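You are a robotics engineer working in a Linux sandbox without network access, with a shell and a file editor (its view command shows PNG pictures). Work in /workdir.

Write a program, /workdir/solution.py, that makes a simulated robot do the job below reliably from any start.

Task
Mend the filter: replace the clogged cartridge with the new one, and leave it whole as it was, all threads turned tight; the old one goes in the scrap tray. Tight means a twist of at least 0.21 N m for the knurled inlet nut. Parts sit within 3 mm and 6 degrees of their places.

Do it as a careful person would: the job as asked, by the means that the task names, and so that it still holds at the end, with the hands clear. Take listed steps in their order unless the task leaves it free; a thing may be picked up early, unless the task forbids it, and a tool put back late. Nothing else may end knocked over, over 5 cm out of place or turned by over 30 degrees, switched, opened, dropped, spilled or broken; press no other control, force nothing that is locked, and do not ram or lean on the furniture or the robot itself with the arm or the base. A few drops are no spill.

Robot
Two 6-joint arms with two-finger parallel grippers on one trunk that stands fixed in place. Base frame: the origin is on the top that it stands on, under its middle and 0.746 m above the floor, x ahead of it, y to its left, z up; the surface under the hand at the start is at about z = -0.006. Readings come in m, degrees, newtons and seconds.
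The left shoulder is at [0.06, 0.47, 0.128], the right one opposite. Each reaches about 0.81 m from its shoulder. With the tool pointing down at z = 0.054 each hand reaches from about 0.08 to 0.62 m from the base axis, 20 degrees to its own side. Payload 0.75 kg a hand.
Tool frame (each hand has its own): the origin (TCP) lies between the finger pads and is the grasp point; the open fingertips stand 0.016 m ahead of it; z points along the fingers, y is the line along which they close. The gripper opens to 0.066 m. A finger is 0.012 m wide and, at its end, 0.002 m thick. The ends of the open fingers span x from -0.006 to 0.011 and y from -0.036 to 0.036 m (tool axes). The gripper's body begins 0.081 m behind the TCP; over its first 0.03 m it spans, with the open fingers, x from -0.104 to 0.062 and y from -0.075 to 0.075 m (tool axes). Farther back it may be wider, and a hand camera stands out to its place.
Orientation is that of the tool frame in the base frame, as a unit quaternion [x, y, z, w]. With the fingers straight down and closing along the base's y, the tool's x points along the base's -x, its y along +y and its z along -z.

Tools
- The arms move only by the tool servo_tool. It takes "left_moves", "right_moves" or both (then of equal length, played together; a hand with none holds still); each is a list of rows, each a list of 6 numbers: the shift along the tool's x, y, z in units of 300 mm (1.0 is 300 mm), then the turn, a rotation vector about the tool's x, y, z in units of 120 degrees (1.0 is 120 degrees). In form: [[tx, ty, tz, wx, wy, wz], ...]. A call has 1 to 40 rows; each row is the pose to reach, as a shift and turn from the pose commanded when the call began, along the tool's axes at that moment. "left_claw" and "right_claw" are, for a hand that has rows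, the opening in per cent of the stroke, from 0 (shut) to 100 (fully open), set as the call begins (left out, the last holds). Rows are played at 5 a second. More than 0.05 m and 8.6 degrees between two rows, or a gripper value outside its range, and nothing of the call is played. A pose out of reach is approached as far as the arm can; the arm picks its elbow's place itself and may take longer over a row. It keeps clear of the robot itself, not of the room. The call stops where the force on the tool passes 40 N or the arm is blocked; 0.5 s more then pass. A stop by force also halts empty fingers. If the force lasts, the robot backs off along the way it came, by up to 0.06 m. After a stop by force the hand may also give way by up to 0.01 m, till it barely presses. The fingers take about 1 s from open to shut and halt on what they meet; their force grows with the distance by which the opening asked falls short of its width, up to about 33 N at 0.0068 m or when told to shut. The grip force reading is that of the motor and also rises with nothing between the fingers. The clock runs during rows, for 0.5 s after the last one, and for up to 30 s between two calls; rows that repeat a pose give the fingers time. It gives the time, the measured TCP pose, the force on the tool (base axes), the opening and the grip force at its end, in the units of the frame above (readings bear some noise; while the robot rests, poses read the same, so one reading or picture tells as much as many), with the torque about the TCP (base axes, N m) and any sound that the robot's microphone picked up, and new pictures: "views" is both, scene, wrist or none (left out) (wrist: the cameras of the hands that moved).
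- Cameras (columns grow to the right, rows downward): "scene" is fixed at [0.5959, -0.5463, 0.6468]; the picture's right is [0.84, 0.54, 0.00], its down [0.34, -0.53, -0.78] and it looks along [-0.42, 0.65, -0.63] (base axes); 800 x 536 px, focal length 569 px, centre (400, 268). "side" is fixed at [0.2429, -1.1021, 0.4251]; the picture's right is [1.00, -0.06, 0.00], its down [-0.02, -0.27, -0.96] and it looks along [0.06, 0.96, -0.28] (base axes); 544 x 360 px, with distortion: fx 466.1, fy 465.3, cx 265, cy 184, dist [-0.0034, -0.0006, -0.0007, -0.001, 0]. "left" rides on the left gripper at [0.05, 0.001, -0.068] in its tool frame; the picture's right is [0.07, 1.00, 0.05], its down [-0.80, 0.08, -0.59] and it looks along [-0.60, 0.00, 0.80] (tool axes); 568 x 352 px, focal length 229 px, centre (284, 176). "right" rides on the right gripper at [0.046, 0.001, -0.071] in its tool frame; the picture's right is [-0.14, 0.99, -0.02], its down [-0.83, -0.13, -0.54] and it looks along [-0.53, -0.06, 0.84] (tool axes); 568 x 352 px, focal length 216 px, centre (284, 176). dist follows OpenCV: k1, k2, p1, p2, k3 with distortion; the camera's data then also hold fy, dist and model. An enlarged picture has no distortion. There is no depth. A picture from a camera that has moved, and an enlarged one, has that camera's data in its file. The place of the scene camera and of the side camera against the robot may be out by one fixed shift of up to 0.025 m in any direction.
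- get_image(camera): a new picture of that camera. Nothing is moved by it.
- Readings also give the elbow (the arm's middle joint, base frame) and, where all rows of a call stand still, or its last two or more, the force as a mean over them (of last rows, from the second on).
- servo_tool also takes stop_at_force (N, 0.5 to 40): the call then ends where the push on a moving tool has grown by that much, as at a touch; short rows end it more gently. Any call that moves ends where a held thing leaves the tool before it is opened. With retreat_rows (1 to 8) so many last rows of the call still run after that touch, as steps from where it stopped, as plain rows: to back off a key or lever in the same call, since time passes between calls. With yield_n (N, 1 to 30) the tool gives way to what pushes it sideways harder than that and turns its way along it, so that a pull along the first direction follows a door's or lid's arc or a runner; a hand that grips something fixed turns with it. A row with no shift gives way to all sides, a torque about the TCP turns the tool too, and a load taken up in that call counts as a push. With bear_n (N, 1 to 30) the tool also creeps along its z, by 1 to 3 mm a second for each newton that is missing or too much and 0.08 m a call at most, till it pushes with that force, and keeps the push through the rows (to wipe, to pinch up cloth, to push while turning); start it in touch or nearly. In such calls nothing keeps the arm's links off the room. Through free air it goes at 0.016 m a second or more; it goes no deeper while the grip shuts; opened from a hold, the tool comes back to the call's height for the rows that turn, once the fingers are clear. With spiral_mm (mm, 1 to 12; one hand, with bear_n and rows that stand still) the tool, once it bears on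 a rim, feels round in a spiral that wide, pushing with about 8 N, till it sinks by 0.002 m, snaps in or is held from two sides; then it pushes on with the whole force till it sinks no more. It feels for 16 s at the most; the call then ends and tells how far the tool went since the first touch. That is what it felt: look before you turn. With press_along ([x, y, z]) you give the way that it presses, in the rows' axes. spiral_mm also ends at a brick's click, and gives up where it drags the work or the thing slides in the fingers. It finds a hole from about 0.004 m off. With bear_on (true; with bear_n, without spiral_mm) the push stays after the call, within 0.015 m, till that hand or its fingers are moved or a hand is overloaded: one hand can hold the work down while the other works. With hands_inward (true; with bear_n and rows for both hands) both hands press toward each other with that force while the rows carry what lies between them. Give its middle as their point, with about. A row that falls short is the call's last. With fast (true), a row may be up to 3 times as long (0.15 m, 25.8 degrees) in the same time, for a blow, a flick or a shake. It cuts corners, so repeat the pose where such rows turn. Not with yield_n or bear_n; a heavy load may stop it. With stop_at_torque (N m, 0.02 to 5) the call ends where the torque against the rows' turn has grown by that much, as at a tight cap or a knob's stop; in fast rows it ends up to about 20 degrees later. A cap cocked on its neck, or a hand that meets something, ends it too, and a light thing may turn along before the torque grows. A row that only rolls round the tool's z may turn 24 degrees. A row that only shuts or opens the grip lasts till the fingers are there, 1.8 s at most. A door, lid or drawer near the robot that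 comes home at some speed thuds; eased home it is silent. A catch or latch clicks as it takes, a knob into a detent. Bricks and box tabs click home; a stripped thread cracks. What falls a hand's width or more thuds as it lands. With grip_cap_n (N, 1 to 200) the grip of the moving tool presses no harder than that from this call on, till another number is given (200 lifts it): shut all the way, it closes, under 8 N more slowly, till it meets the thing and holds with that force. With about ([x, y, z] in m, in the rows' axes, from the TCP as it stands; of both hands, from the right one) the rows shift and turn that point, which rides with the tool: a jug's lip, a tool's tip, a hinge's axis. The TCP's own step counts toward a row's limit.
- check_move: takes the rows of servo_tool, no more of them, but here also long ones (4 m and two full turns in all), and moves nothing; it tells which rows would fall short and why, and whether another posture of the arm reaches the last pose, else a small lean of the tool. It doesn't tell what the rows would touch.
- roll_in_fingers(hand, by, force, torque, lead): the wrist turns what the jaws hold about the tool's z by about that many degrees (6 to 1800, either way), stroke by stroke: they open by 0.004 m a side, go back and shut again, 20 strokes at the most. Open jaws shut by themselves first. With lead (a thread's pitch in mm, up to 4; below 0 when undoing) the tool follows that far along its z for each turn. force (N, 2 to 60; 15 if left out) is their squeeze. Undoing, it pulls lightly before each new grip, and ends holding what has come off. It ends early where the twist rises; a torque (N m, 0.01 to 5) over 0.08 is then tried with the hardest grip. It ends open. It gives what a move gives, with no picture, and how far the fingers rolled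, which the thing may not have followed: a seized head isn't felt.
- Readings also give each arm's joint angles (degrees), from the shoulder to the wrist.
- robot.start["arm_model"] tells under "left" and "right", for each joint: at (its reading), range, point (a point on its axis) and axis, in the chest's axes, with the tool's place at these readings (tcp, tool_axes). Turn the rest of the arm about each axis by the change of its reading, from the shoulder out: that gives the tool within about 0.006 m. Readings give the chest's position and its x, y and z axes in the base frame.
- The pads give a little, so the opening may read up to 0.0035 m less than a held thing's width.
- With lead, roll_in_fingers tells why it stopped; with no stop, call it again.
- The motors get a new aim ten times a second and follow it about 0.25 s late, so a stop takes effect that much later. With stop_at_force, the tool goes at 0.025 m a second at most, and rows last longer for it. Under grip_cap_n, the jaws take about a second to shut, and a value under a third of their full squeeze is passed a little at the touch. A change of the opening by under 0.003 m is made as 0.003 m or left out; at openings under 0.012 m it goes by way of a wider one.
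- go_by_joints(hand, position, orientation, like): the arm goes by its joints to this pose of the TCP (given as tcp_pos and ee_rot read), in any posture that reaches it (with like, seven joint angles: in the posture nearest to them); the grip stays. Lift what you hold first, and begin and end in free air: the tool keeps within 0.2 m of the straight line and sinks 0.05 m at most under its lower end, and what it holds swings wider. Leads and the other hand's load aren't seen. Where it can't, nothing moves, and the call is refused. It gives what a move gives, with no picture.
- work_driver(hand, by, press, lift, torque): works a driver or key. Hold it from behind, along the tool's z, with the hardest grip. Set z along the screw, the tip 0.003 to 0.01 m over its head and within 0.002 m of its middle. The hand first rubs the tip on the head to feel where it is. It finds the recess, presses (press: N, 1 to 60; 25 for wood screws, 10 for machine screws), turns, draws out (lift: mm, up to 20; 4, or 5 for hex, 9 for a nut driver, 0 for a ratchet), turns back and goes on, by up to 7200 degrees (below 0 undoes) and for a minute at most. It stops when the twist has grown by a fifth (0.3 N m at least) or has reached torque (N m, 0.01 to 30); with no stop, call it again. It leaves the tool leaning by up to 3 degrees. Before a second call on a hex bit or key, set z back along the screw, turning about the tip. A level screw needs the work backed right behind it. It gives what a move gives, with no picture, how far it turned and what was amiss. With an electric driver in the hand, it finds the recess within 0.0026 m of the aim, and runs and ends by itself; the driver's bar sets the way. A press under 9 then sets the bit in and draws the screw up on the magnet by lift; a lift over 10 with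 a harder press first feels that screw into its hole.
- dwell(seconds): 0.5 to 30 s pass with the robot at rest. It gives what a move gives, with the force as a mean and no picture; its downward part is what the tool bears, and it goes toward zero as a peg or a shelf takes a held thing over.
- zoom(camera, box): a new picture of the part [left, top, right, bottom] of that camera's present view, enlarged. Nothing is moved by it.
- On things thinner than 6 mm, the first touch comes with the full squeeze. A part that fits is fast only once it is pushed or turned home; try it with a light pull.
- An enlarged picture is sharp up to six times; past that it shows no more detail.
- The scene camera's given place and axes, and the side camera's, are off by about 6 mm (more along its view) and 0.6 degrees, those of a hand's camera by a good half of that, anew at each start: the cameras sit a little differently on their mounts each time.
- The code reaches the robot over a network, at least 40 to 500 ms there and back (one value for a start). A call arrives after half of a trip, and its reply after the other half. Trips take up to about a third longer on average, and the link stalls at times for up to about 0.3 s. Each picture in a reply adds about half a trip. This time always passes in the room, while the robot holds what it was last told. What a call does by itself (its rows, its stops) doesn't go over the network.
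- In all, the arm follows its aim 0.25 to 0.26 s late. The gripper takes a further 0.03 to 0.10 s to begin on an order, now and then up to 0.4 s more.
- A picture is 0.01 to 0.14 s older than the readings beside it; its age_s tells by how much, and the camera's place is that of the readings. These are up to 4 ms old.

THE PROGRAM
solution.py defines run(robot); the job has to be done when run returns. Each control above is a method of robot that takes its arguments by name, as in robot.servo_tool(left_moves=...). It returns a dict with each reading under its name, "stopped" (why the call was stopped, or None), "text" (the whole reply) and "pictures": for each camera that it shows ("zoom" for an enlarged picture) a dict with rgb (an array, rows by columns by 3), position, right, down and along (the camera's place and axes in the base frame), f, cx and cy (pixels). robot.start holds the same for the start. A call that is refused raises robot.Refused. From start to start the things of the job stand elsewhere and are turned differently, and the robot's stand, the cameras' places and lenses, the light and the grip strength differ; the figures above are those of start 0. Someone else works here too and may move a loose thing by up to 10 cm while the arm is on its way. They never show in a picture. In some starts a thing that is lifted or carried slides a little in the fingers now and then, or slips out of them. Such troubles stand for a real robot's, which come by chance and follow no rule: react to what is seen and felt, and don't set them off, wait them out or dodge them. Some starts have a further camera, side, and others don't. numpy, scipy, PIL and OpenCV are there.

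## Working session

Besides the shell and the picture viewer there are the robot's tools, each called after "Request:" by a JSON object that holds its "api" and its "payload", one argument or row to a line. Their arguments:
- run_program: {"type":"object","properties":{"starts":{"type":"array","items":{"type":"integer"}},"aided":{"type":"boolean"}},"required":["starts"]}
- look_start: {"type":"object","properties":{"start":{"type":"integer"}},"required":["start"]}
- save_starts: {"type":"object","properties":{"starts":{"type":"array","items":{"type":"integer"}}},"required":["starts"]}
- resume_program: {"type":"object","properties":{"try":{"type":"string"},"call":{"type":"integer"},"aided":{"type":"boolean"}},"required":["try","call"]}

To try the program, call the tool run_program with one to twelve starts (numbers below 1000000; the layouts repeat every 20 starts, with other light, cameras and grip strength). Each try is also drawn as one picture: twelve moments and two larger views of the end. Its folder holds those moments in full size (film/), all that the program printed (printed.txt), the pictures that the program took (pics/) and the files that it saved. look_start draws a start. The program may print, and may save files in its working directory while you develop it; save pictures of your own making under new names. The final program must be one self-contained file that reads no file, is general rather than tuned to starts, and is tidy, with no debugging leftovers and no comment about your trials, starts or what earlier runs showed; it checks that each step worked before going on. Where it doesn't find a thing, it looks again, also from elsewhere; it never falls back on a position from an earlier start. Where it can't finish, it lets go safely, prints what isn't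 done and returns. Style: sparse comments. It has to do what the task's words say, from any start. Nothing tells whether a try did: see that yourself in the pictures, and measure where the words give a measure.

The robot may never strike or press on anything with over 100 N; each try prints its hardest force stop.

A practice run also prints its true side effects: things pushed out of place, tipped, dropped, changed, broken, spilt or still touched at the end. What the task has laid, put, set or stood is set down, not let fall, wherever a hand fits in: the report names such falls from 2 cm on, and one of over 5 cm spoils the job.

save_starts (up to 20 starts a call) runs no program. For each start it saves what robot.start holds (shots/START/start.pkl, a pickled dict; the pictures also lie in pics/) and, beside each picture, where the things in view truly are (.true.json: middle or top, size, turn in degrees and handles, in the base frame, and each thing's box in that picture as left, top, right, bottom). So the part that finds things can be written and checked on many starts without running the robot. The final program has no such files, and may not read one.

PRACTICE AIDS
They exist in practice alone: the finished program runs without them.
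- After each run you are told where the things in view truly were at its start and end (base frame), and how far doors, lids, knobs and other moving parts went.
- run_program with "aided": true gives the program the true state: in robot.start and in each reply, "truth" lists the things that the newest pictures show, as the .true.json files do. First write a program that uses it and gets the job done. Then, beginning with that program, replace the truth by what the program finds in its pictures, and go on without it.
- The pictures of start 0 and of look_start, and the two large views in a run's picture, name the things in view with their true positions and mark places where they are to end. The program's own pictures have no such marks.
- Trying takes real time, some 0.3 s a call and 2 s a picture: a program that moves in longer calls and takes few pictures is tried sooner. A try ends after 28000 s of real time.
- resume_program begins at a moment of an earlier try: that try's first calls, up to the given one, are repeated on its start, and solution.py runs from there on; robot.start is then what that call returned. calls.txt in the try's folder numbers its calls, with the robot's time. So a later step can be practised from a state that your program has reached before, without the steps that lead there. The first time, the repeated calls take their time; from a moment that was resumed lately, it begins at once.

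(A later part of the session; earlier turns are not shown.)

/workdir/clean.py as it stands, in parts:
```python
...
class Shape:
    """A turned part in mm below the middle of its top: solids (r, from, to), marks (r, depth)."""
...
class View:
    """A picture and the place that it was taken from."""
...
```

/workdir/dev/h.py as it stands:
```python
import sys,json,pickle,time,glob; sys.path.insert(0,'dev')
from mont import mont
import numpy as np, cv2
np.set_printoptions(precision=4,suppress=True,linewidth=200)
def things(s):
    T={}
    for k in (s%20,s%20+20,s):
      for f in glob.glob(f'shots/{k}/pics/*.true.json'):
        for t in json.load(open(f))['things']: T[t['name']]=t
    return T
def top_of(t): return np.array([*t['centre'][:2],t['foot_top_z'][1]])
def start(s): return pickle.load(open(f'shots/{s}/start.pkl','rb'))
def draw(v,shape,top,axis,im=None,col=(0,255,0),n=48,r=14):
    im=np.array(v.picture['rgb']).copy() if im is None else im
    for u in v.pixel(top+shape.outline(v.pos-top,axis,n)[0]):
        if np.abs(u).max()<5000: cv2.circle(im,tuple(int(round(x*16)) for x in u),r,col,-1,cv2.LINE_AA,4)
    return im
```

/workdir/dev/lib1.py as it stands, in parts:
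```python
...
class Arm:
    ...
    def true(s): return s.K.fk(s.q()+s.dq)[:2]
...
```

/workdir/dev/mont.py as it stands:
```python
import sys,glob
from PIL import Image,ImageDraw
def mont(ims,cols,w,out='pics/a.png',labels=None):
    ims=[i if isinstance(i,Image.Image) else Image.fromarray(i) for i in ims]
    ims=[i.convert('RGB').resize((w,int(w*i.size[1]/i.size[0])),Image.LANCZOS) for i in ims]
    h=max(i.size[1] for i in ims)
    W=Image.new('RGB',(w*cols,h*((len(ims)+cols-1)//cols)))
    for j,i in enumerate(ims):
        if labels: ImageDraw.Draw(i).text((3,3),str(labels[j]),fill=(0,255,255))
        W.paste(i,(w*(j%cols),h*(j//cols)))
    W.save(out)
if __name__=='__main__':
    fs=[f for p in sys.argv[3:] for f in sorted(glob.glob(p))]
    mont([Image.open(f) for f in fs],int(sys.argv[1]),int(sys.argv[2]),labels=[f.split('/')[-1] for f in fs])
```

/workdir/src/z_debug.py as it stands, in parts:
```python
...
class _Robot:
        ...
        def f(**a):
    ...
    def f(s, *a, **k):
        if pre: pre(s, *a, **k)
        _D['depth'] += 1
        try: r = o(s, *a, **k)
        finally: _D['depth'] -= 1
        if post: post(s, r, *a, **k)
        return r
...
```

View /workdir/runs/014_start0/film.png

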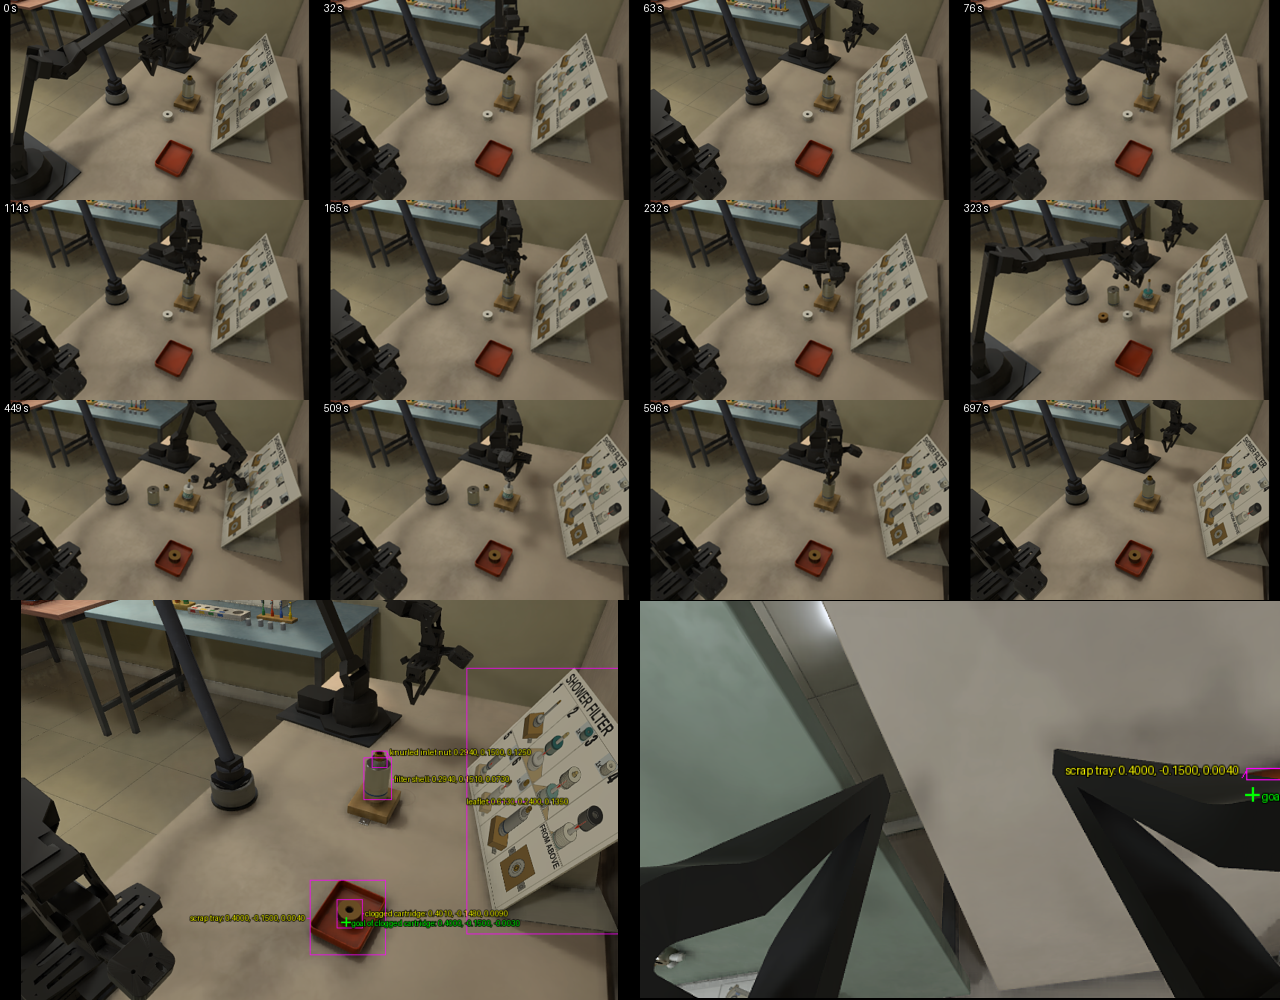

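```bash
cd /workdir; head -190 runs/014_start0/printed.txt | grep -v " roll -1" | sed 's/  */ /g' | cut -c1-200
```

```text
[ 4 12] locate scene r28 score 0.50 [286.2 167.3 151.6] d [ 6.2 -12.7 8.3] tilt [0. 0.]
[ 4 12] CALIBRATE left filter [281. 179.3 143.3]
[ 7 20] locate left r28 score 0.56 [291.2 142. 133.7] d [ 10.2 -37.3 -9.6] tilt [1.2 0.8]
[ 9 23] locate left r28 score 0.60 [296.8 151.2 132.2] d [ 7. 3.7 -0.9] tilt [1.7 0. ]
[ 11 26] locate left r28 score 0.62 [303.3 154.1 133.8] d [-1.1 0.6 -3.1] tilt [-1.3 -0.4]
[ 13 29] locate left r28 score 0.50 [296.8 150.1 134.3] d [ 1.7 0.5 -2.7] tilt [0.8 1. ]
[ 15 32] locate left r28 score 0.46 [295.3 148.5 135.4] d [ 0.3 -2.4 -1.4] tilt [1.3 0.8]
[ 17 36] locate left r28 score 0.65 [296.2 150.6 137.7] d [ 0.8 -1. -1.8] tilt [0.5 0.3]
[ 19 38] locate left r28 score 0.59 [294.6 149.8 136.4] d [-1.5 -1.9 -1.4] tilt [-0.5 -1.1]
[ 21 41] locate left r28 score 0.70 [296.5 151.3 135. ] d [-1. -0.6 -3.5] tilt [0.2 0.1]
[ 21 41] solve 8 [297.4 151.9 138.4] k 0.9685 [-0. 0. 0.1 1. -0.5 -0.4] [2.1 3.1 0.8] res [0.1 0.1 0.1 0.2 0. 0.4 0.2 0. ]
[ 23 44] locate left r28 score 0.67 [295.9 151. 134.7] d [-1.5 -0.9 -3.8] tilt [-0.3 0.2]
[ 23 44] solve 9 [297.4 152.4 139.4] k 0.9675 [-0. -0.1 0.1 1. -0.4 -0.4] [2.3 3.4 1.2] res [0.1 0.1 0.2 0.2 0. 0.4 0.2 0.1 0.2]
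[ 23 44] solve 9 [297.4 152.1 114.3] k 0.9644 [ 0. -0.1 -0. 1. -0.3 -0.5] [2.6 3.3 1.6] res [0.1 0.3 0.1 0.2 0.1 0.3 0.1 0.3 0.2]
[ 26 52] settle [0.1 0.6 3.1] rot [-0.2 0.1 0. ] calls 2
[ 27 55] feel True left [-0.8 1.7 8.1] F [-3.2, 4.6, -1.6]
[ 27 55] solve 9 [297.5 152. 113. ] k 0.9589 [-0. 0.4 -0.2 1. -0.1 -0.6] [2.5 3.5 1.9] res [0.1 0.3 0.1 0.3 0.2 0.3 0.3 0.3 0.2]
[ 28 56] FILTER foot [297.5 152.4 -4.3] k 0.9589 nut slack 1.5 [('filter shell', [0.294, 0.15, 0.073], [0.034, 0.113]), ('knurled inlet nut', [0.294, 0.15, 0.126], [0.113, 0.139])]
[ 30 62] locate scene r26 score 0.48 [281.7 177.3 145.5] d [-15.9 24.9 6.1] tilt [0. 0.]
[ 32 62] locate side r26 score 0.16 [302.3 188.8 133.5] d [ 4.8 36.4 -5.8] tilt [0. 0.]
[ 33 62] SEARCH new cartridge
[ 35 62] locate scene r21 score 0.69 [281.6 3.7 29.7] d [ 7.6 -10.3 12. ] tilt [0. 0.]
[ 35 62] colour new rg 0.02 rb 0.13 lum 0.26
[ 36 62] tray_in scene [ 402.3 -151.5 -0.8] [0.4, -0.15, 0.004]
[ 36 62] shifts [array([ 8.7, -8.4, -17.6]), array([0., 0., 0.])]
[ 36 62] STEP nut aside
[ 36 62] spot [160. 188. 20.6] bare 0.072
[ 36 62] plan left [297.5 152.4 131.9] q [-53.2 -69.3 85.2 -0. 74.1 -3.2] lean 0
[ 38 70] locate left r15 score 0.61 [297.5 152.3 139. ] d [ 0. -0.1 -0.4] tilt [-0.3 0.3]
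[ 38 70] sight nut True [297.5 152.3 139.1] TRUE err [3.5 2.3 0.1] tilt 0
[ 40 72] settle [-0.2 -0.2 3.4] rot [-0.1 -0. -0.2] calls 2
[ 41 74] feel False left [-0. 0.2 0.2] F [0.3, -0.4, 2.4]
[ 41 74] UNSCREW left
[104 186] feel False left [-0.6 1.5 -1.5] F [2.1, -0.9, -3.4]
[105 186] grip nut 0.65 [-0.8 0.5 -6.2] [ 0.2 -0. ] w 0.029 top-foot [ -1.1 3.7 163.8] TRUE err [ 3.4 3.1 -1.5] tilt 1
[105 186] SET_DOWN left [160. 188. 20.6]
[107 191] grip nut 0.50 [-0.7 -0. -5.8] [ 4.7 -0. ] w 0.029 top-foot [-138.8 38.1 42.3] TRUE err [ 2.7 -0.5 -1. ] tilt 1
[109 196] feel True left [ 0.5 -0.4 3.8] F [0.2, 0.6, 4.6]
[112 199] locate left r15 score 0.76 [160.7 187.9 18.9] d [0.2 0.2 1.3] tilt [0. 1.4]
[112 199] sight nut True [160.7 187.4 18. ] TRUE err [ 2.7 -0.6 -1. ] tilt 0
[112 199] STEP shell aside
[112 199] spot [168. 68. 73.4] bare 0.076
[112 199] plan left [297.5 152.4 93. ] q [-53.2 -66.9 89.7 -0. 67.2 -3.2] lean 0
[114 205] locate left r26 score 0.67 [297.7 152.2 112.2] d [ 0.2 -0.2 -0.8] tilt [-0.1 0.5]
[114 205] sight shell True [297.6 152.2 112.4] TRUE err [ 3.6 2.2 -0.6] tilt 0
[116 207] settle [ 0.5 -0.4 2.7] rot [-0.1 0.1 -0.2] calls 2
[117 210] feel False left [-0.7 -0.8 1.5] F [0.1, 0.2, 2.5]
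[119 218] ! ['stopped in row 22 (left hand): the held thing left the tool; the commanded pose is now the measured one']
the shell slipped out of the fingers
[119 218] STEP shell aside
[119 218] RECOVER shell
[123 224] locate left r26 score 0.67 [297.5 152.3 112.1] d [-0. -0.1 -0.9] tilt [-0. 0.3]
[123 224] sight shell True [297.4 152.4 112.4] TRUE err [ 3.4 1.4 -0.6] tilt 0
[123 224] spot [168. 68. 73.4] bare 0.076
[123 224] plan left [297.4 152.4 92.4] q [-53.2 -66.8 89.8 -0. 67.1 -3.2] lean 0
[125 226] locate left r26 score 0.68 [297.6 152.7 112.1] d [ 0.2 0.3 -0.3] tilt [-0. 0.4]
[125 226] sight shell True [297.6 152.7 112.2] TRUE err [ 3.6 1.7 -0.8] tilt 0
[127 228] settle [0.6 0.4 4.8] rot [ 0.2 -0. -0.3] calls 2
[128 232] feel False left [-1.4 0.8 -2.2] F [0.2, -0.5, 2.4]
[130 239] feel False left [-0.7 0.7 -1.2] F [0.3, -0.9, -3.6]
[131 239] grip shell 0.48 [ -1.3 0.2 -21.9] [-0. 0.] w 0.0522 top-foot [ -1.1 0.6 217.8] TRUE err [ 3.5 2. -0.5] tilt 0
[131 239] SET_DOWN left [168. 68. 73.4]
[133 242] grip shell 0.56 [ -1.1 0.5 -22. ] [-0. 0.] w 0.0522 top-foot [-130. -82.2 95.3] TRUE err [3.5 1.2 0. ] tilt 0
[135 247] feel True left [-0.6 -0.2 7.1] F [0.6, -3.4, 1.4]
[138 250] locate left r26 score 0.64 [167.2 67. 72.8] d [-0.2 -0.8 0.3] tilt [0.3 0.4]
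[138 250] sight shell True [167.2 66.8 72.6] TRUE err [3.2 0.8 0.6] tilt 0
[140 254] locate left r21 score 0.68 [297.8 152.1 106.3] d [ 0.2 -0.3 -0.9] tilt [-0.1 0.3]
[140 254] colour carbon rg 0.03 rb 0.07 lum -1.09
[140 254] colour carbon rg 0.03 rb 0.07 lum -1.09
[140 254] sight carbon cartridge True [297.7 152.2 106.7] TRUE err [ 3.7 2.2 -0.3] tilt 0
[140 254] STEP carbon cartridge aside
[140 254] spot [328. 292. 17.8] bare 0.048
[140 254] plan left [297.5 152.4 104.7] q [-53.2 -67.7 88.5 -0. 69.2 -3.2] lean 0
[142 255] locate left r21 score 0.68 [297.5 152.1 106.2] d [ 0. -0.3 -1.1] tilt [-0.6 0.3]
[142 255] colour carbon rg 0.03 rb 0.09 lum -1.09
[142 255] sight carbon cartridge True [297.5 152.3 106.6] TRUE err [ 3.5 2.3 -0.4] tilt 0
[146 260] settle [0.3 0.6 0.5] rot [ 0.3 0.1 -0. ] calls 4
[147 262] feel False left [-0.1 -0.1 0.7] F [0.3, -0.5, 2.1]
[149 267] feel False left [-0.8 -0.4 -0.2] F [0.6, -1.5, -4.0]
[150 267] grip carbon cartridge 0.62 [ 0. 0.1 -0.6] [ 0.2 -0. ] w 0.0409 top-foot [ -0.9 -0.4 162.6] TRUE err [ 3.6 2. -0.7] tilt 0
[150 267] SET_DOWN left [328. 292. 17.8]
[152 271] grip carbon cartridge 0.66 [ 0. 0.2 -0.7] [ 0.2 -0. ] w 0.0409 top-foot [ 29.6 141.6 44.2] TRUE err [ 2.1 2. -2.1] tilt 0
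[154 276] feel True left [-1.3 1.3 5. ] F [-0.6, 1.3, 1.4]
[157 279] locate left r21 score 0.73 [326.8 293.5 15.7] d [0. 0.1 1. ] tilt [0. 0.4]
[157 279] colour carbon rg 0.00 rb 0.05 lum -1.11
[157 279] sight carbon cartridge True [326.9 293.3 15.3] TRUE err [ 1.9 2.3 -0.7] tilt 0
[159 284] locate left r21 score 0.60 [297.4 152.7 85.2] d [-0.1 0.3 0.1] tilt [-0.6 1. ]
[159 284] colour clogged rg 0.28 rb 0.89 lum -0.36
[159 284] colour clogged rg 0.28 rb 0.89 lum -0.36
[159 284] sight clogged cartridge True [297.5 152.6 85.1] TRUE err [2.5 1.6 0.1] tilt 0
[159 284] STEP clogged cartridge tray
[159 284] spot [196. -48. 17.8] bare 0.077
[159 284] plan left [297.5 152.4 82.7] q [-53.2 -66.1 90.8 -0. 65.3 -3.2] lean 0
[161 285] locate left r21 score 0.61 [297.2 152.3 84.3] d [-0.3 -0. -0.8] tilt [-1. 0.3]
[161 285] colour clogged rg 0.29 rb 0.90 lum -0.36
[161 285] sight clogged cartridge True [297.2 152.5 84.7] TRUE err [ 2.2 1.5 -0.3] tilt 0
[163 288] settle [-0.3 -0.7 4.1] rot [ 0.1 -0.1 0. ] calls 2
[164 290] feel False left [-0.7 -0.4 -0.4] F [0.4, -0.9, 2.0]
[166 296] feel False left [ 0.7 -0.4 -2.9] F [1.5, -1.0, -3.2]
[167 296] grip clogged cartridge 0.82 [ 0.8 0.4 -1.5] [ 3.2 -0. ] w 0.0409 top-foot [ -0. -0. 159.] TRUE err [ 2.5 2.4 -1.3] tilt 0
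[167 296] SET_DOWN left [196. -48. 17.8]
[169 300] grip clogged cartridge 0.83 [ 0.7 0.3 -1.7] [ 3.2 -0. ] w 0.0409 top-foot [-102.8 -199.2 39. ] TRUE err [ 3.7 1.1 -2.3] tilt 3
[171 304] feel True left [-2. 0.9 7. ] F [1.7, -5.2, 1.8]
[174 307] locate left r21 score 0.84 [194. -47.1 16.7] d [ 0.1 -0.1 -0.1] tilt [0.3 0.9]
[174 307] colour clogged rg 0.29 rb 0.91 lum -0.38
[174 307] sight clogged cartridge True [194. -47.3 16.7] TRUE err [4. 0.7 0.7] tilt 0
[174 307] STEP clogged cartridge tray
[175 316] CALIBRATE right cartridge [297.5 152.4 63.1]
[178 323] locate right r21 score 0.61 [290.8 145.1 65.8] d [-6.7 -7.3 2.7] tilt [ 1.6 -1.4]
[180 326] locate right r21 score 0.62 [297.8 149.5 66.8] d [ 0.6 -2.5 3.3] tilt [ 0.6 -1.2]
[182 328] locate right r21 score 0.65 [297.6 149.7 65.5] d [ 0.4 -1.9 1.6] tilt [ 0.6 -1. ]
[184 331] locate right r21 score 0.63 [300.7 149.2 65.6] d [ 3.5 -1.4 1.3] tilt [ 0.6 -1.5]
[186 334] locate right r21 score 0.63 [297.3 146.6 65.9] d [-0.4 -2.3 1.5] tilt [-0.2 -0.9]
[188 337] locate right r21 score 0.64 [296.7 146.2 65.5] d [-1.4 -0.9 1. ] tilt [-0.1 -1.1]
[190 339] locate right r21 score 0.63 [297.5 144.7 65.4] d [-1.1 -1.4 0.9] tilt [-1.5 -3. ]
[192 341] locate right r21 score 0.63 [298.3 144.8 66.4] d [-0.6 -0.4 1.8] tilt [-0.5 0.3]
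[192 341] solve 8 [299.4 144.9 64.8] k 1.0099 [ 0.2 0.1 -0.2 -2.5 0.1 1.3] [-0.6 0.4 1. ] res [0. 0.1 0. 0.1 0.1 0.1 0.6 0.2]
[192 341] plan right [194. -47.3 14.2] q [ 72.4 -52.2 83.6 -0. 58.7 2.4] lean 0
[194 347] locate right r21 score 0.84 [194.1 -52.7 20.1] d [ 0.2 -5.4 3.4] tilt [-0.5 -1.1]
[194 347] colour clogged rg 0.27 rb 0.92 lum -0.66
[194 347] sight clogged cartridge True [194.4 -52. 18.4] TRUE err [ 4.4 -4. 2.4] tilt 0
[197 351] settle [-0.6 -0.5 3.5] rot [-0.1 0. -0. ] calls 3
[198 353] feel False left [-1. 0.1 0.5] F [-0.1, 1.2, 2.6]
[200 357] feel False left [0.3 1.3 4. ] F [0.3, 0.7, -5.2]
[201 357] grip clogged cartridge 0.75 [ 0.2 0.2 -3.9] [-0.1 0. ] w 0.0409 top-foot [-104.2 -203.6 47.6] TRUE err [ 4.3 -4.2 3.3] tilt 1
[201 357] BIN right
[203 361] tray_in right [ 403.6 -153.4 -0.8] [0.4, -0.15, 0.004]
[203 361] SET_DOWN right [ 403.6 -153.4 21.3]
[205 365] grip clogged cartridge 0.80 [ 0.4 0.2 -3.6] [-0.1 0. ] w 0.0409 top-foot [ 105.7 -305.9 61.2] TRUE err [ 2.2 -6.5 2.9] tilt 0
[207 371] feel True left [-0.6 -0.4 9.6] F [-2.3, -2.5, 1.8]
[210 373] locate right r21 score 0.85 [ 402.8 -154.1 23.9] d [-0.3 -0.3 1. ] tilt [-0.3 -0.4]
[210 373] colour clogged rg 0.27 rb 0.90 lum -0.31
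[210 373] sight clogged cartridge True [ 402.9 -154. 23.4] TRUE err [ 1.9 -6. 3.4] tilt 0
[210 373] STEP new cartridge filter
[211 381] plan left [275.1 14.9 15.3] q [-64.7 -42. 65. 0. 66.9 -4.7] lean 0
[213 388] locate left r21 score 0.79 [274.1 17.8 16.6] d [-1. 3. -1.1] tilt [0.3 1.1]
[213 388] colour new rg 0.04 rb 0.14 lum 0.29
[213 388] sight new cartridge True [274. 18. 17.2] TRUE err [3. 2. 1.2] tilt 0
[217 392] settle [-0.2 -0.5 2.9] rot [-0.2 -0.1 0.2] calls 4
[218 394] feel False left [-1.1 0.9 0.1] F [-0.3, -0.6, 2.3]
[220 398] feel False left [-0.3 2. 1.9] F [0.4, -0.7, -3.6]
[221 398] grip new cartridge 0.71 [-1.7 0.3 -1.6] [0.1 0. ] w 0.0406 top-foot [ -23.9 -132.3 42. ] TRUE err [ 3.6 2.1 -0.3] tilt 0
[221 398] THREAD_ON left
[223 402] grip new cartridge 0.70 [-1.6 0.3 -1.2] [0.1 0. ] w 0.0406 top-foot [ -0.8 1.7 169.8] TRUE err [ 2.7 2.1 -1.5] tilt 1
[227 406] settle [-0.5 -0.3 2.6] rot [-0.1 -0. 0. ] calls 4
[228 408] feel True left [-0.4 -1. 62.1] F [-1.3, 0.8, -0.4]
[229 411] feel True left [ 0.1 -0.8 52.6] F [-0.1, 0.4, 0.3]
[230 417] feel False left [-0.3 -0.8 4.2] F [-0.6, 0.3, 2.8]
[231 417] grip new cartridge 0.56 [-1.7 0.4 -1.3] [0.1 0. ] w 0.0406 top-foot [-0.2 -0.8 88.8] TRUE err [ 2.4 1.6 -1.5] tilt 0
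[234 421] locate left r21 score 0.62 [297.5 152.1 86.7] d [0.1 0.5 2.2] tilt [0.1 0.5]
[234 421] colour new rg 0.04 rb 0.14 lum 0.25
[234 421] sight new cartridge True [297.7 151.7 85.6] TRUE err [2.7 1.7 0.6] tilt 0
[234 421] STEP carbon cartridge filter
[234 421] plan left [326.9 293.3 12.8] q [-33.5 -70.8 113.7 -0. 47.1 -3.5] lean 0
[236 426] locate left r21 score 0.10 [346. 279.1 18.2] d [ 19.1 -14.1 2.9] tilt [0.2 1.7]
[236 426] sight carbon cartridge False [326.9 293.3 15.3] TRUE err [ 84.9 -42.7 -0.7] tilt 0
the carbon cartridge is not where it was
[236 426] STEP carbon cartridge filter
[236 426] RECOVER carbon cartridge
[238 430] SEARCH carbon cartridge left
[240 430] locate left r21 score 0.28 [380.7 -56.4 8.4] d [ 6.7 -24.4 -9.3] tilt [0. 0.]
[241 430] locate left r21 score 0.22 [382.6 -64.4 17. ] d [-1.4 1.6 -0.7] tilt [0. 0.]
[242 430] locate left r21 score 0.30 [ 423. -173.5 19.1] d [1. 2.5 1.3] tilt [0. 0.]
[243 430] locate left r21 score 0.22 [389.6 -99.4 17.7] d [-6.4 2.6 -0. ] tilt [0. 0.]
[244 430] locate left r21 score 0.65 [390.4 294.8 22.6] d [-5.6 0.8 6.2] tilt [ -7. -56.8]
[244 430] colour new rg 0.09 rb 0.23 lum -0.25
[245 430] locate left r21 score 0.58 [341.7 60.9 16.8] d [-2.3 6.9 0.5] tilt [-54.9 -16.5]
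[245 430] colour new rg 0.04 rb 0.21 lum -1.29
[246 430] locate left r21 score 0.52 [347.3 118.1 21.8] d [-4.7 12.1 5.5] tilt [-55.1 -15.4]
[246 430] colour carbon rg 0.11 rb 0.28 lum -0.20
[246 430] plan left [361.2 110.3 22.8] q [-42.9 -42. 66.1 -17.4 77.3 -53. ] lean 20
[248 438] locate left r21 score 0.45 [347.6 129.5 10.2] d [-2.9 22.2 -6.1] tilt [-56.3 -8.9]
[248 438] colour new rg 0.24 rb 0.69 lum -0.56
[248 438] sight carbon cartridge False [350.5 107.4 16.3] TRUE err [ 108.5 -228.6 0.3] tilt 0
the carbon cartridge is not where it was
[248 438] STEP carbon cartridge filter
[248 438] RECOVER carbon cartridge
[250 443] SEARCH carbon cartridge left
[252 443] locate left r21 score 0.31 [296.6 155.3 18.4] d [ 2.6 -0.7 0.7] tilt [0. 0.]
```

```bash
cd /workdir; sed -n '191,330p' runs/014_start0/printed.txt | grep -v " roll " | sed 's/  */ /g' | cut -c1-170 | head -100; cat > dev/vm.py <<'E'
# montage of debug views: run cols width call-numbers
exec(open('dev/h.py').read());exec(open('clean.py').read())
def load(run): return pickle.load(open(glob.glob(f'runs/{run}')[0]+'/dbg.pkl','rb'))
def view(r):
    v=View(dict(r['pic'],rgb=cv2.imdecode(r['png'],1)));v.pos,v.axes=r['pos'],r['axes'];return v
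def shown(r):
    v=view(r);im=v.picture['rgb']
    if r['fits']:
        so,ri,f,v.pos,v.axes=r['fits'][-1];s=Shape([(1,0,1)],[]);s.solids=so;s.rings=ri;s.radius=so[:,0].max();s.height=so[:,2].max();im=draw(v,s,f[1],f[2])
    return im
if __name__=='__main__' and len(sys.argv)>4:
    V=[r for r in load(sys.argv[1])['views'] if r['n'] in eval(sys.argv[4])]
    mont([shown(r) for r in V],int(sys.argv[2]),int(sys.argv[3]),labels=[r['n'] for r in V])
E
python3 dev/vm.py 014_start0 7 280 'range(236,292)'
```

```text
[253 443] locate left r21 score 0.53 [373.6 250.5 14.4] d [-0.4 -1.5 -1.9] tilt [57. -5.8]
[253 443] colour carbon rg 0.07 rb 0.23 lum -1.05
[253 443] plan left [362.1 249.6 22.2] q [-29.9 -47.3 78.9 -11.8 86.2 -20.3] lean 30
[255 447] locate left r21 score 0.08 [366.3 261.7 15.8] d [-6.7 13.2 -0.5] tilt [57.1 -4.4]
[255 447] sight carbon cartridge False [373. 248.4 16.3] TRUE err [131. -87.6 0.3] tilt 0
the carbon cartridge is not where it was
[255 447] STEP carbon cartridge filter
[255 447] RECOVER carbon cartridge
[257 451] SEARCH carbon cartridge left
[259 451] locate left r21 score 0.34 [296.3 149. 17.8] d [ 0.3 -1. 0.1] tilt [0. 0.]
[260 451] locate left r21 score 0.27 [288.2 122.8 25.1] d [2.2 6.8 7.4] tilt [0. 0.]
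[261 451] locate left r21 score 0.60 [376.4 108.5 12.2] d [-1.6 0.5 -4.2] tilt [-48.9 -28.2]
[261 451] colour carbon rg 0.09 rb 0.25 lum -1.51
[261 451] plan left [384.9 118. 20.4] q [-47.3 -46.9 72.8 -0. 64.1 -77.2] lean 0
[263 456] locate left r21 score 0.08 [396.2 99.7 14.5] d [ 20.6 -12.9 -1.8] tilt [-49.3 -27.1]
[263 456] sight carbon cartridge False [375.5 112.6 16.3] TRUE err [ 133.5 -223.4 0.3] tilt 0
the carbon cartridge is not where it was
[263 456] STEP carbon cartridge filter
[263 456] RECOVER carbon cartridge
[265 461] SEARCH carbon cartridge left
[267 461] locate left r21 score 0.59 [462. 396.8 13.7] d [ 4. 10.8 -2.6] tilt [ 52.5 -22.7]
[267 461] colour new rg 0.10 rb 0.26 lum -0.25
[268 461] locate left r21 score 0.51 [468.3 278.5 17. ] d [2.3 2.5 0.7] tilt [ 45.6 -34.5]
[268 461] colour carbon rg 0.11 rb 0.29 lum -0.41
[268 461] plan left [460.2 286.2 22.8] q [-27. -33.3 52.8 5.1 100.1 9.7] lean 30
[270 467] locate left r21 score 0.07 [447.2 259.4 16.2] d [-21.9 -20.2 -0.1] tilt [ 47. -32.5]
[270 467] sight carbon cartridge False [469. 279.5 16.3] TRUE err [227. -56.5 0.3] tilt 0
the carbon cartridge is not where it was
[270 467] STEP carbon cartridge filter
[270 467] RECOVER carbon cartridge
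[272 472] SEARCH carbon cartridge left
[274 472] locate left r21 score 0.28 [505.5 403.7 12.7] d [ 1.5 3.7 -5. ] tilt [0. 0.]
[275 472] locate left r21 score 0.59 [528.2 358.7 19. ] d [-11.8 -7.3 2.7] tilt [ 28.7 -49. ]
[275 472] colour new rg 0.07 rb 0.25 lum -1.02
[276 472] locate left r21 score 0.54 [406.6 229.5 16.6] d [-21.4 9.5 0.3] tilt [ 53.4 -18.8]
[276 472] colour new rg 0.09 rb 0.28 lum -0.99
[277 472] locate left r21 score 0.60 [425.7 155.2 9. ] d [-2.3 -4.8 -7.3] tilt [56.5 -0.9]
[277 472] colour carbon rg 0.10 rb 0.25 lum -0.01
[277 472] plan left [416.2 162.1 24.2] q [-32.6 -22.4 35.3 -21.2 111.2 -33.3] lean 40
[279 476] locate left r21 score 0.10 [408.3 143.6 16.6] d [-18.8 -18.4 0.2] tilt [56.4 -0.6]
[279 476] sight carbon cartridge False [427. 162. 16.3] TRUE err [ 185. -174. 0.3] tilt 0
the carbon cartridge is not where it was
[279 476] STEP carbon cartridge filter
[279 476] RECOVER carbon cartridge
[281 481] SEARCH carbon cartridge left
[283 481] locate left r21 score 0.33 [439.8 34.9 18. ] d [1.8 0.9 1.7] tilt [-55.1 -15.2]
[284 481] locate left r21 score 0.41 [491.5 272.1 10.8] d [-0.5 0.1 -5.5] tilt [ 53. -21.6]
[285 481] locate left r21 score 0.16 [461.3 220.8 15.6] d [ 1.3 0.8 -0.8] tilt [ 28.7 -49.6]
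[286 481] locate left r21 score 0.36 [463.2 295.1 13. ] d [ 3.2 17.1 -3.3] tilt [56.9 -4. ]
[288 481] locate scene r21 score 0.82 [ 408.2 -159. 33.4] d [ 6.2 -11. 15.6] tilt [0. 0.]
[288 481] colour clogged rg 0.27 rb 0.89 lum -0.33
[289 481] locate scene r21 score 0.77 [252.7 322.6 27.3] d [ 4.7 -13.4 9.6] tilt [0. 0.]
[289 481] colour carbon rg 0.01 rb 0.08 lum -1.03
[289 481] plan left [247.1 336.5 15.3] q [-35.5 -85.6 132.1 -0. 43.4 4.5] lean 0
[291 490] locate left r21 score 0.73 [243.6 337.5 16.2] d [-3.5 0.9 -1.6] tilt [-0.3 0.8]
[291 490] colour carbon rg 0.03 rb 0.06 lum -1.15
[291 490] sight carbon cartridge True [243.4 337.6 16.9] TRUE err [1.4 1.6 0.9] tilt 0
[294 494] settle [-0.5 -0.3 2. ] rot [ 0.2 0.1 -0.2] calls 3
[295 496] feel False left [ 3.7 3. -0.1] F [0.6, 0.2, 2.5]
[297 499] feel False left [-1.1 6.2 -1.1] F [-0.4, 0.5, -4.3]
[298 499] grip carbon cartridge 0.67 [ 0.1 -0. -1.2] [-0.4 -0. ] w 0.0409 top-foot [-52.5 194.6 38.3] TRUE err [ 2. 1. -1.] tilt 1
[298 499] THREAD_ON left
[300 506] grip carbon cartridge 0.69 [-0.3 0.1 -1.1] [-0.4 -0. ] w 0.0409 top-foot [ 0.3 2.9 159. ] TRUE err [ 2.8 2.3 -1.3] tilt 1
[304 510] settle [ 0.2 -0.4 1.3] rot [-0. 0. -0.] calls 4
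[305 516] feel True left [-0.1 -0.4 3.8] F [1.7, -1.9, 2.3]
[306 516] grip carbon cartridge 0.52 [ 0.1 -0.1 -1.2] [-0.4 -0. ] w 0.0409 top-foot [ -0.4 -0.1 110.3] TRUE err [ 3.2 1.3 -1. ] tilt 0
[309 519] locate left r21 score 0.68 [297.5 152. 106.3] d [ 0.3 -0.4 0.2] tilt [ 0.2 -0.1]
[309 519] colour carbon rg 0.02 rb 0.08 lum -1.11
[309 519] sight carbon cartridge True [297.5 151.9 106.1] TRUE err [ 3.5 0.9 -0.9] tilt 0
[309 519] STEP shell filter
[309 519] plan left [167.2 66.8 52.6] q [-75.1 -60.1 88.1 0. 62. 4.9] lean 0
[311 522] locate left r26 score 0.65 [167. 67.4 72.9] d [-0.1 0.6 0.4] tilt [0.4 0.3]
[311 522] sight shell True [166.9 67.2 72.6] TRUE err [2.9 1.2 0.6] tilt 0
[313 525] settle [-0.2 -0.2 4.2] rot [-0.3 0. -0.2] calls 2
[314 528] feel False left [1.1 0.1 0.2] F [-0.3, -0.3, 1.9]
[316 532] feel False left [1.2 3.1 1. ] F [0.4, -0.8, -4.7]
[317 532] grip shell 0.60 [ 0.1 0.1 -19.9] [0.3 0. ] w 0.0516 top-foot [-128. -81.7 97.5] TRUE err [3.5 1.7 0.2] tilt 0
[317 532] THREAD_ON left
[319 536] grip shell 0.57 [ 0.4 0.1 -19.5] [ 0.3 -0. ] w 0.0516 top-foot [ 0. 0.9 215.1] TRUE err [ 3.5 2.3 -1.2] tilt 1
[321 538] settle [ 0.6 -0. 3. ] rot [ 0.2 -0.2 -0.2] calls 2
[323 550] feel True left [-0.4 0.2 3.7] F [-0.1, 1.5, 1.3]
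[324 550] grip shell 0.60 [ 0.3 0.2 -20.1] [ 0.3 -0. ] w 0.0516 top-foot [ -0.4 0.1 116.6] TRUE err [ 3.2 1.5 -0.7] tilt 0
[327 553] locate left r26 score 0.69 [297.6 152.4 112.5] d [ 0.4 -0.1 0.1] tilt [-0.1 0.4]
[327 553] sight shell True [297.6 152.2 112.3] TRUE err [ 3.6 1.2 -0.7] tilt 0
[327 553] STEP nut filter
[327 553] plan left [160.7 187.4 10.5] q [-70.4 -73.5 118.2 -0. 45.3 -0.4] lean 0
[329 559] locate left r15 score 0.76 [160.6 188.1 19.2] d [-0.1 0.7 1.2] tilt [0.1 1.3]
[329 559] sight nut True [160.7 187.6 18.5] TRUE err [ 2.7 -0.4 -0.5] tilt 0
[333 564] settle [-0.1 0.5 1.9] rot [ 0.1 -0. 0. ] calls 4
[334 566] feel False left [-0.4 -0.7 0.9] F [0.8, -0.9, 3.3]
[336 569] feel False left [ 0.2 -0.3 2.9] F [0.1, -0.5, -5.1]
[337 569] grip nut 0.47 [ 0.5 -0. -6.5] [3.9 0. ] w 0.029 top-foot [-137.5 34.9 45.2] TRUE err [ 2.1 0.2 -1.1] tilt 1
[337 569] THREAD_ON left
[339 574] grip nut 0.65 [ 0.4 0.1 -7.1] [0.1 0. ] w 0.029 top-foot [ -1.8 -0.9 164.8] TRUE err [ 3.7 0.5 -2.5] tilt 4
[343 579] settle [-0.3 -0.2 1.6] rot [ 0.2 -0. 0. ] calls 4
[344 581] feel True left [ 0.4 -0.3 4.8] F [-0.9, 1.2, 2.9]
[345 581] grip nut 0.65 [ 0.4 0.3 -7.2] [0.1 0. ] w 0.029 top-foot [ 0.5 -0.2 149.6] TRUE err [ 4. 2.2 -0.7] tilt 0
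[345 581] SCREW_ON left
[388 685] ! ['stopped in row 6 (left hand): the torque grew by the amount asked; the commanded pose is now the measured one']
[394 690] locate left r15 score 0.64 [297.6 151.9 137.1] d [ 0.1 -0.5 -1.2] tilt [-0.1 0.8]
```

View /workdir/pics/a.png

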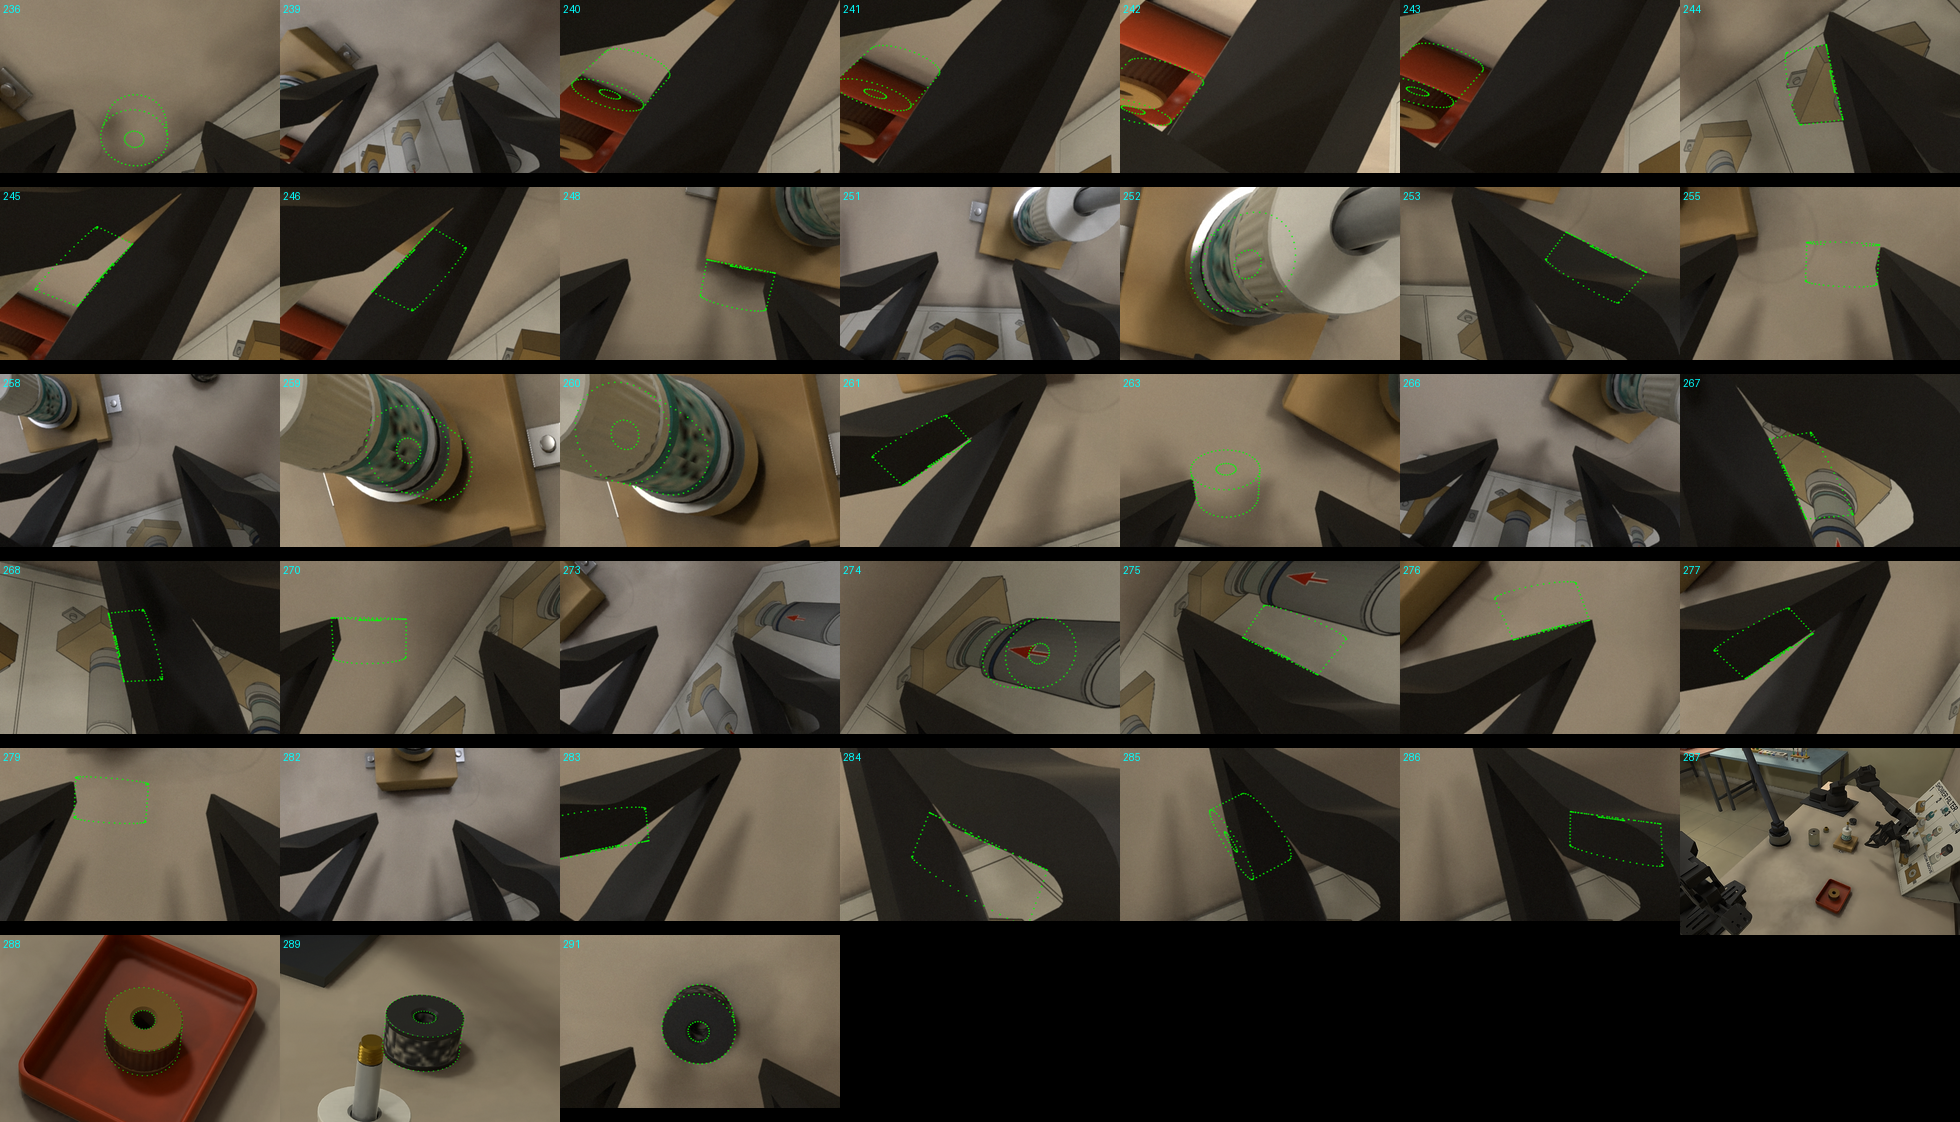

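```bash
cd /workdir; cat > /tmp/t.py <<'E'
exec(open('dev/h.py').read());exec(open('clean.py').read())
ims=[];lab=[]
for s in range(40):
    T=things(s);st=start(s);t=[x for x in json.load(open(f'shots/{s}/pics/000_scene.true.json'))['things'] if 'shell' in x['name']]
    if not t: continue
    t=t[0];b=t['box'];c=((b[0]+b[2])//2,(b[1]+b[3])//2+10);r=int((b[3]-b[1])*1.0);im=np.pad(st['pictures']['scene']['rgb'],((150,150),(150,150),(0,0)))
    d=st['pictures']['scene']['position']-np.array(t['centre']);az=np.degrees(np.arctan2(d[1],d[0]))
    ims.append(im[c[1]-r+150:c[1]+r+150,c[0]-r+150:c[0]+r+150]);lab.append(f"{s} yaw {t['yaw']} rel {(az-t['yaw'])%360:.0f}")
mont(ims,10,190,labels=lab)
E
python3 /tmp/t.py
```

```text
(no output)
```

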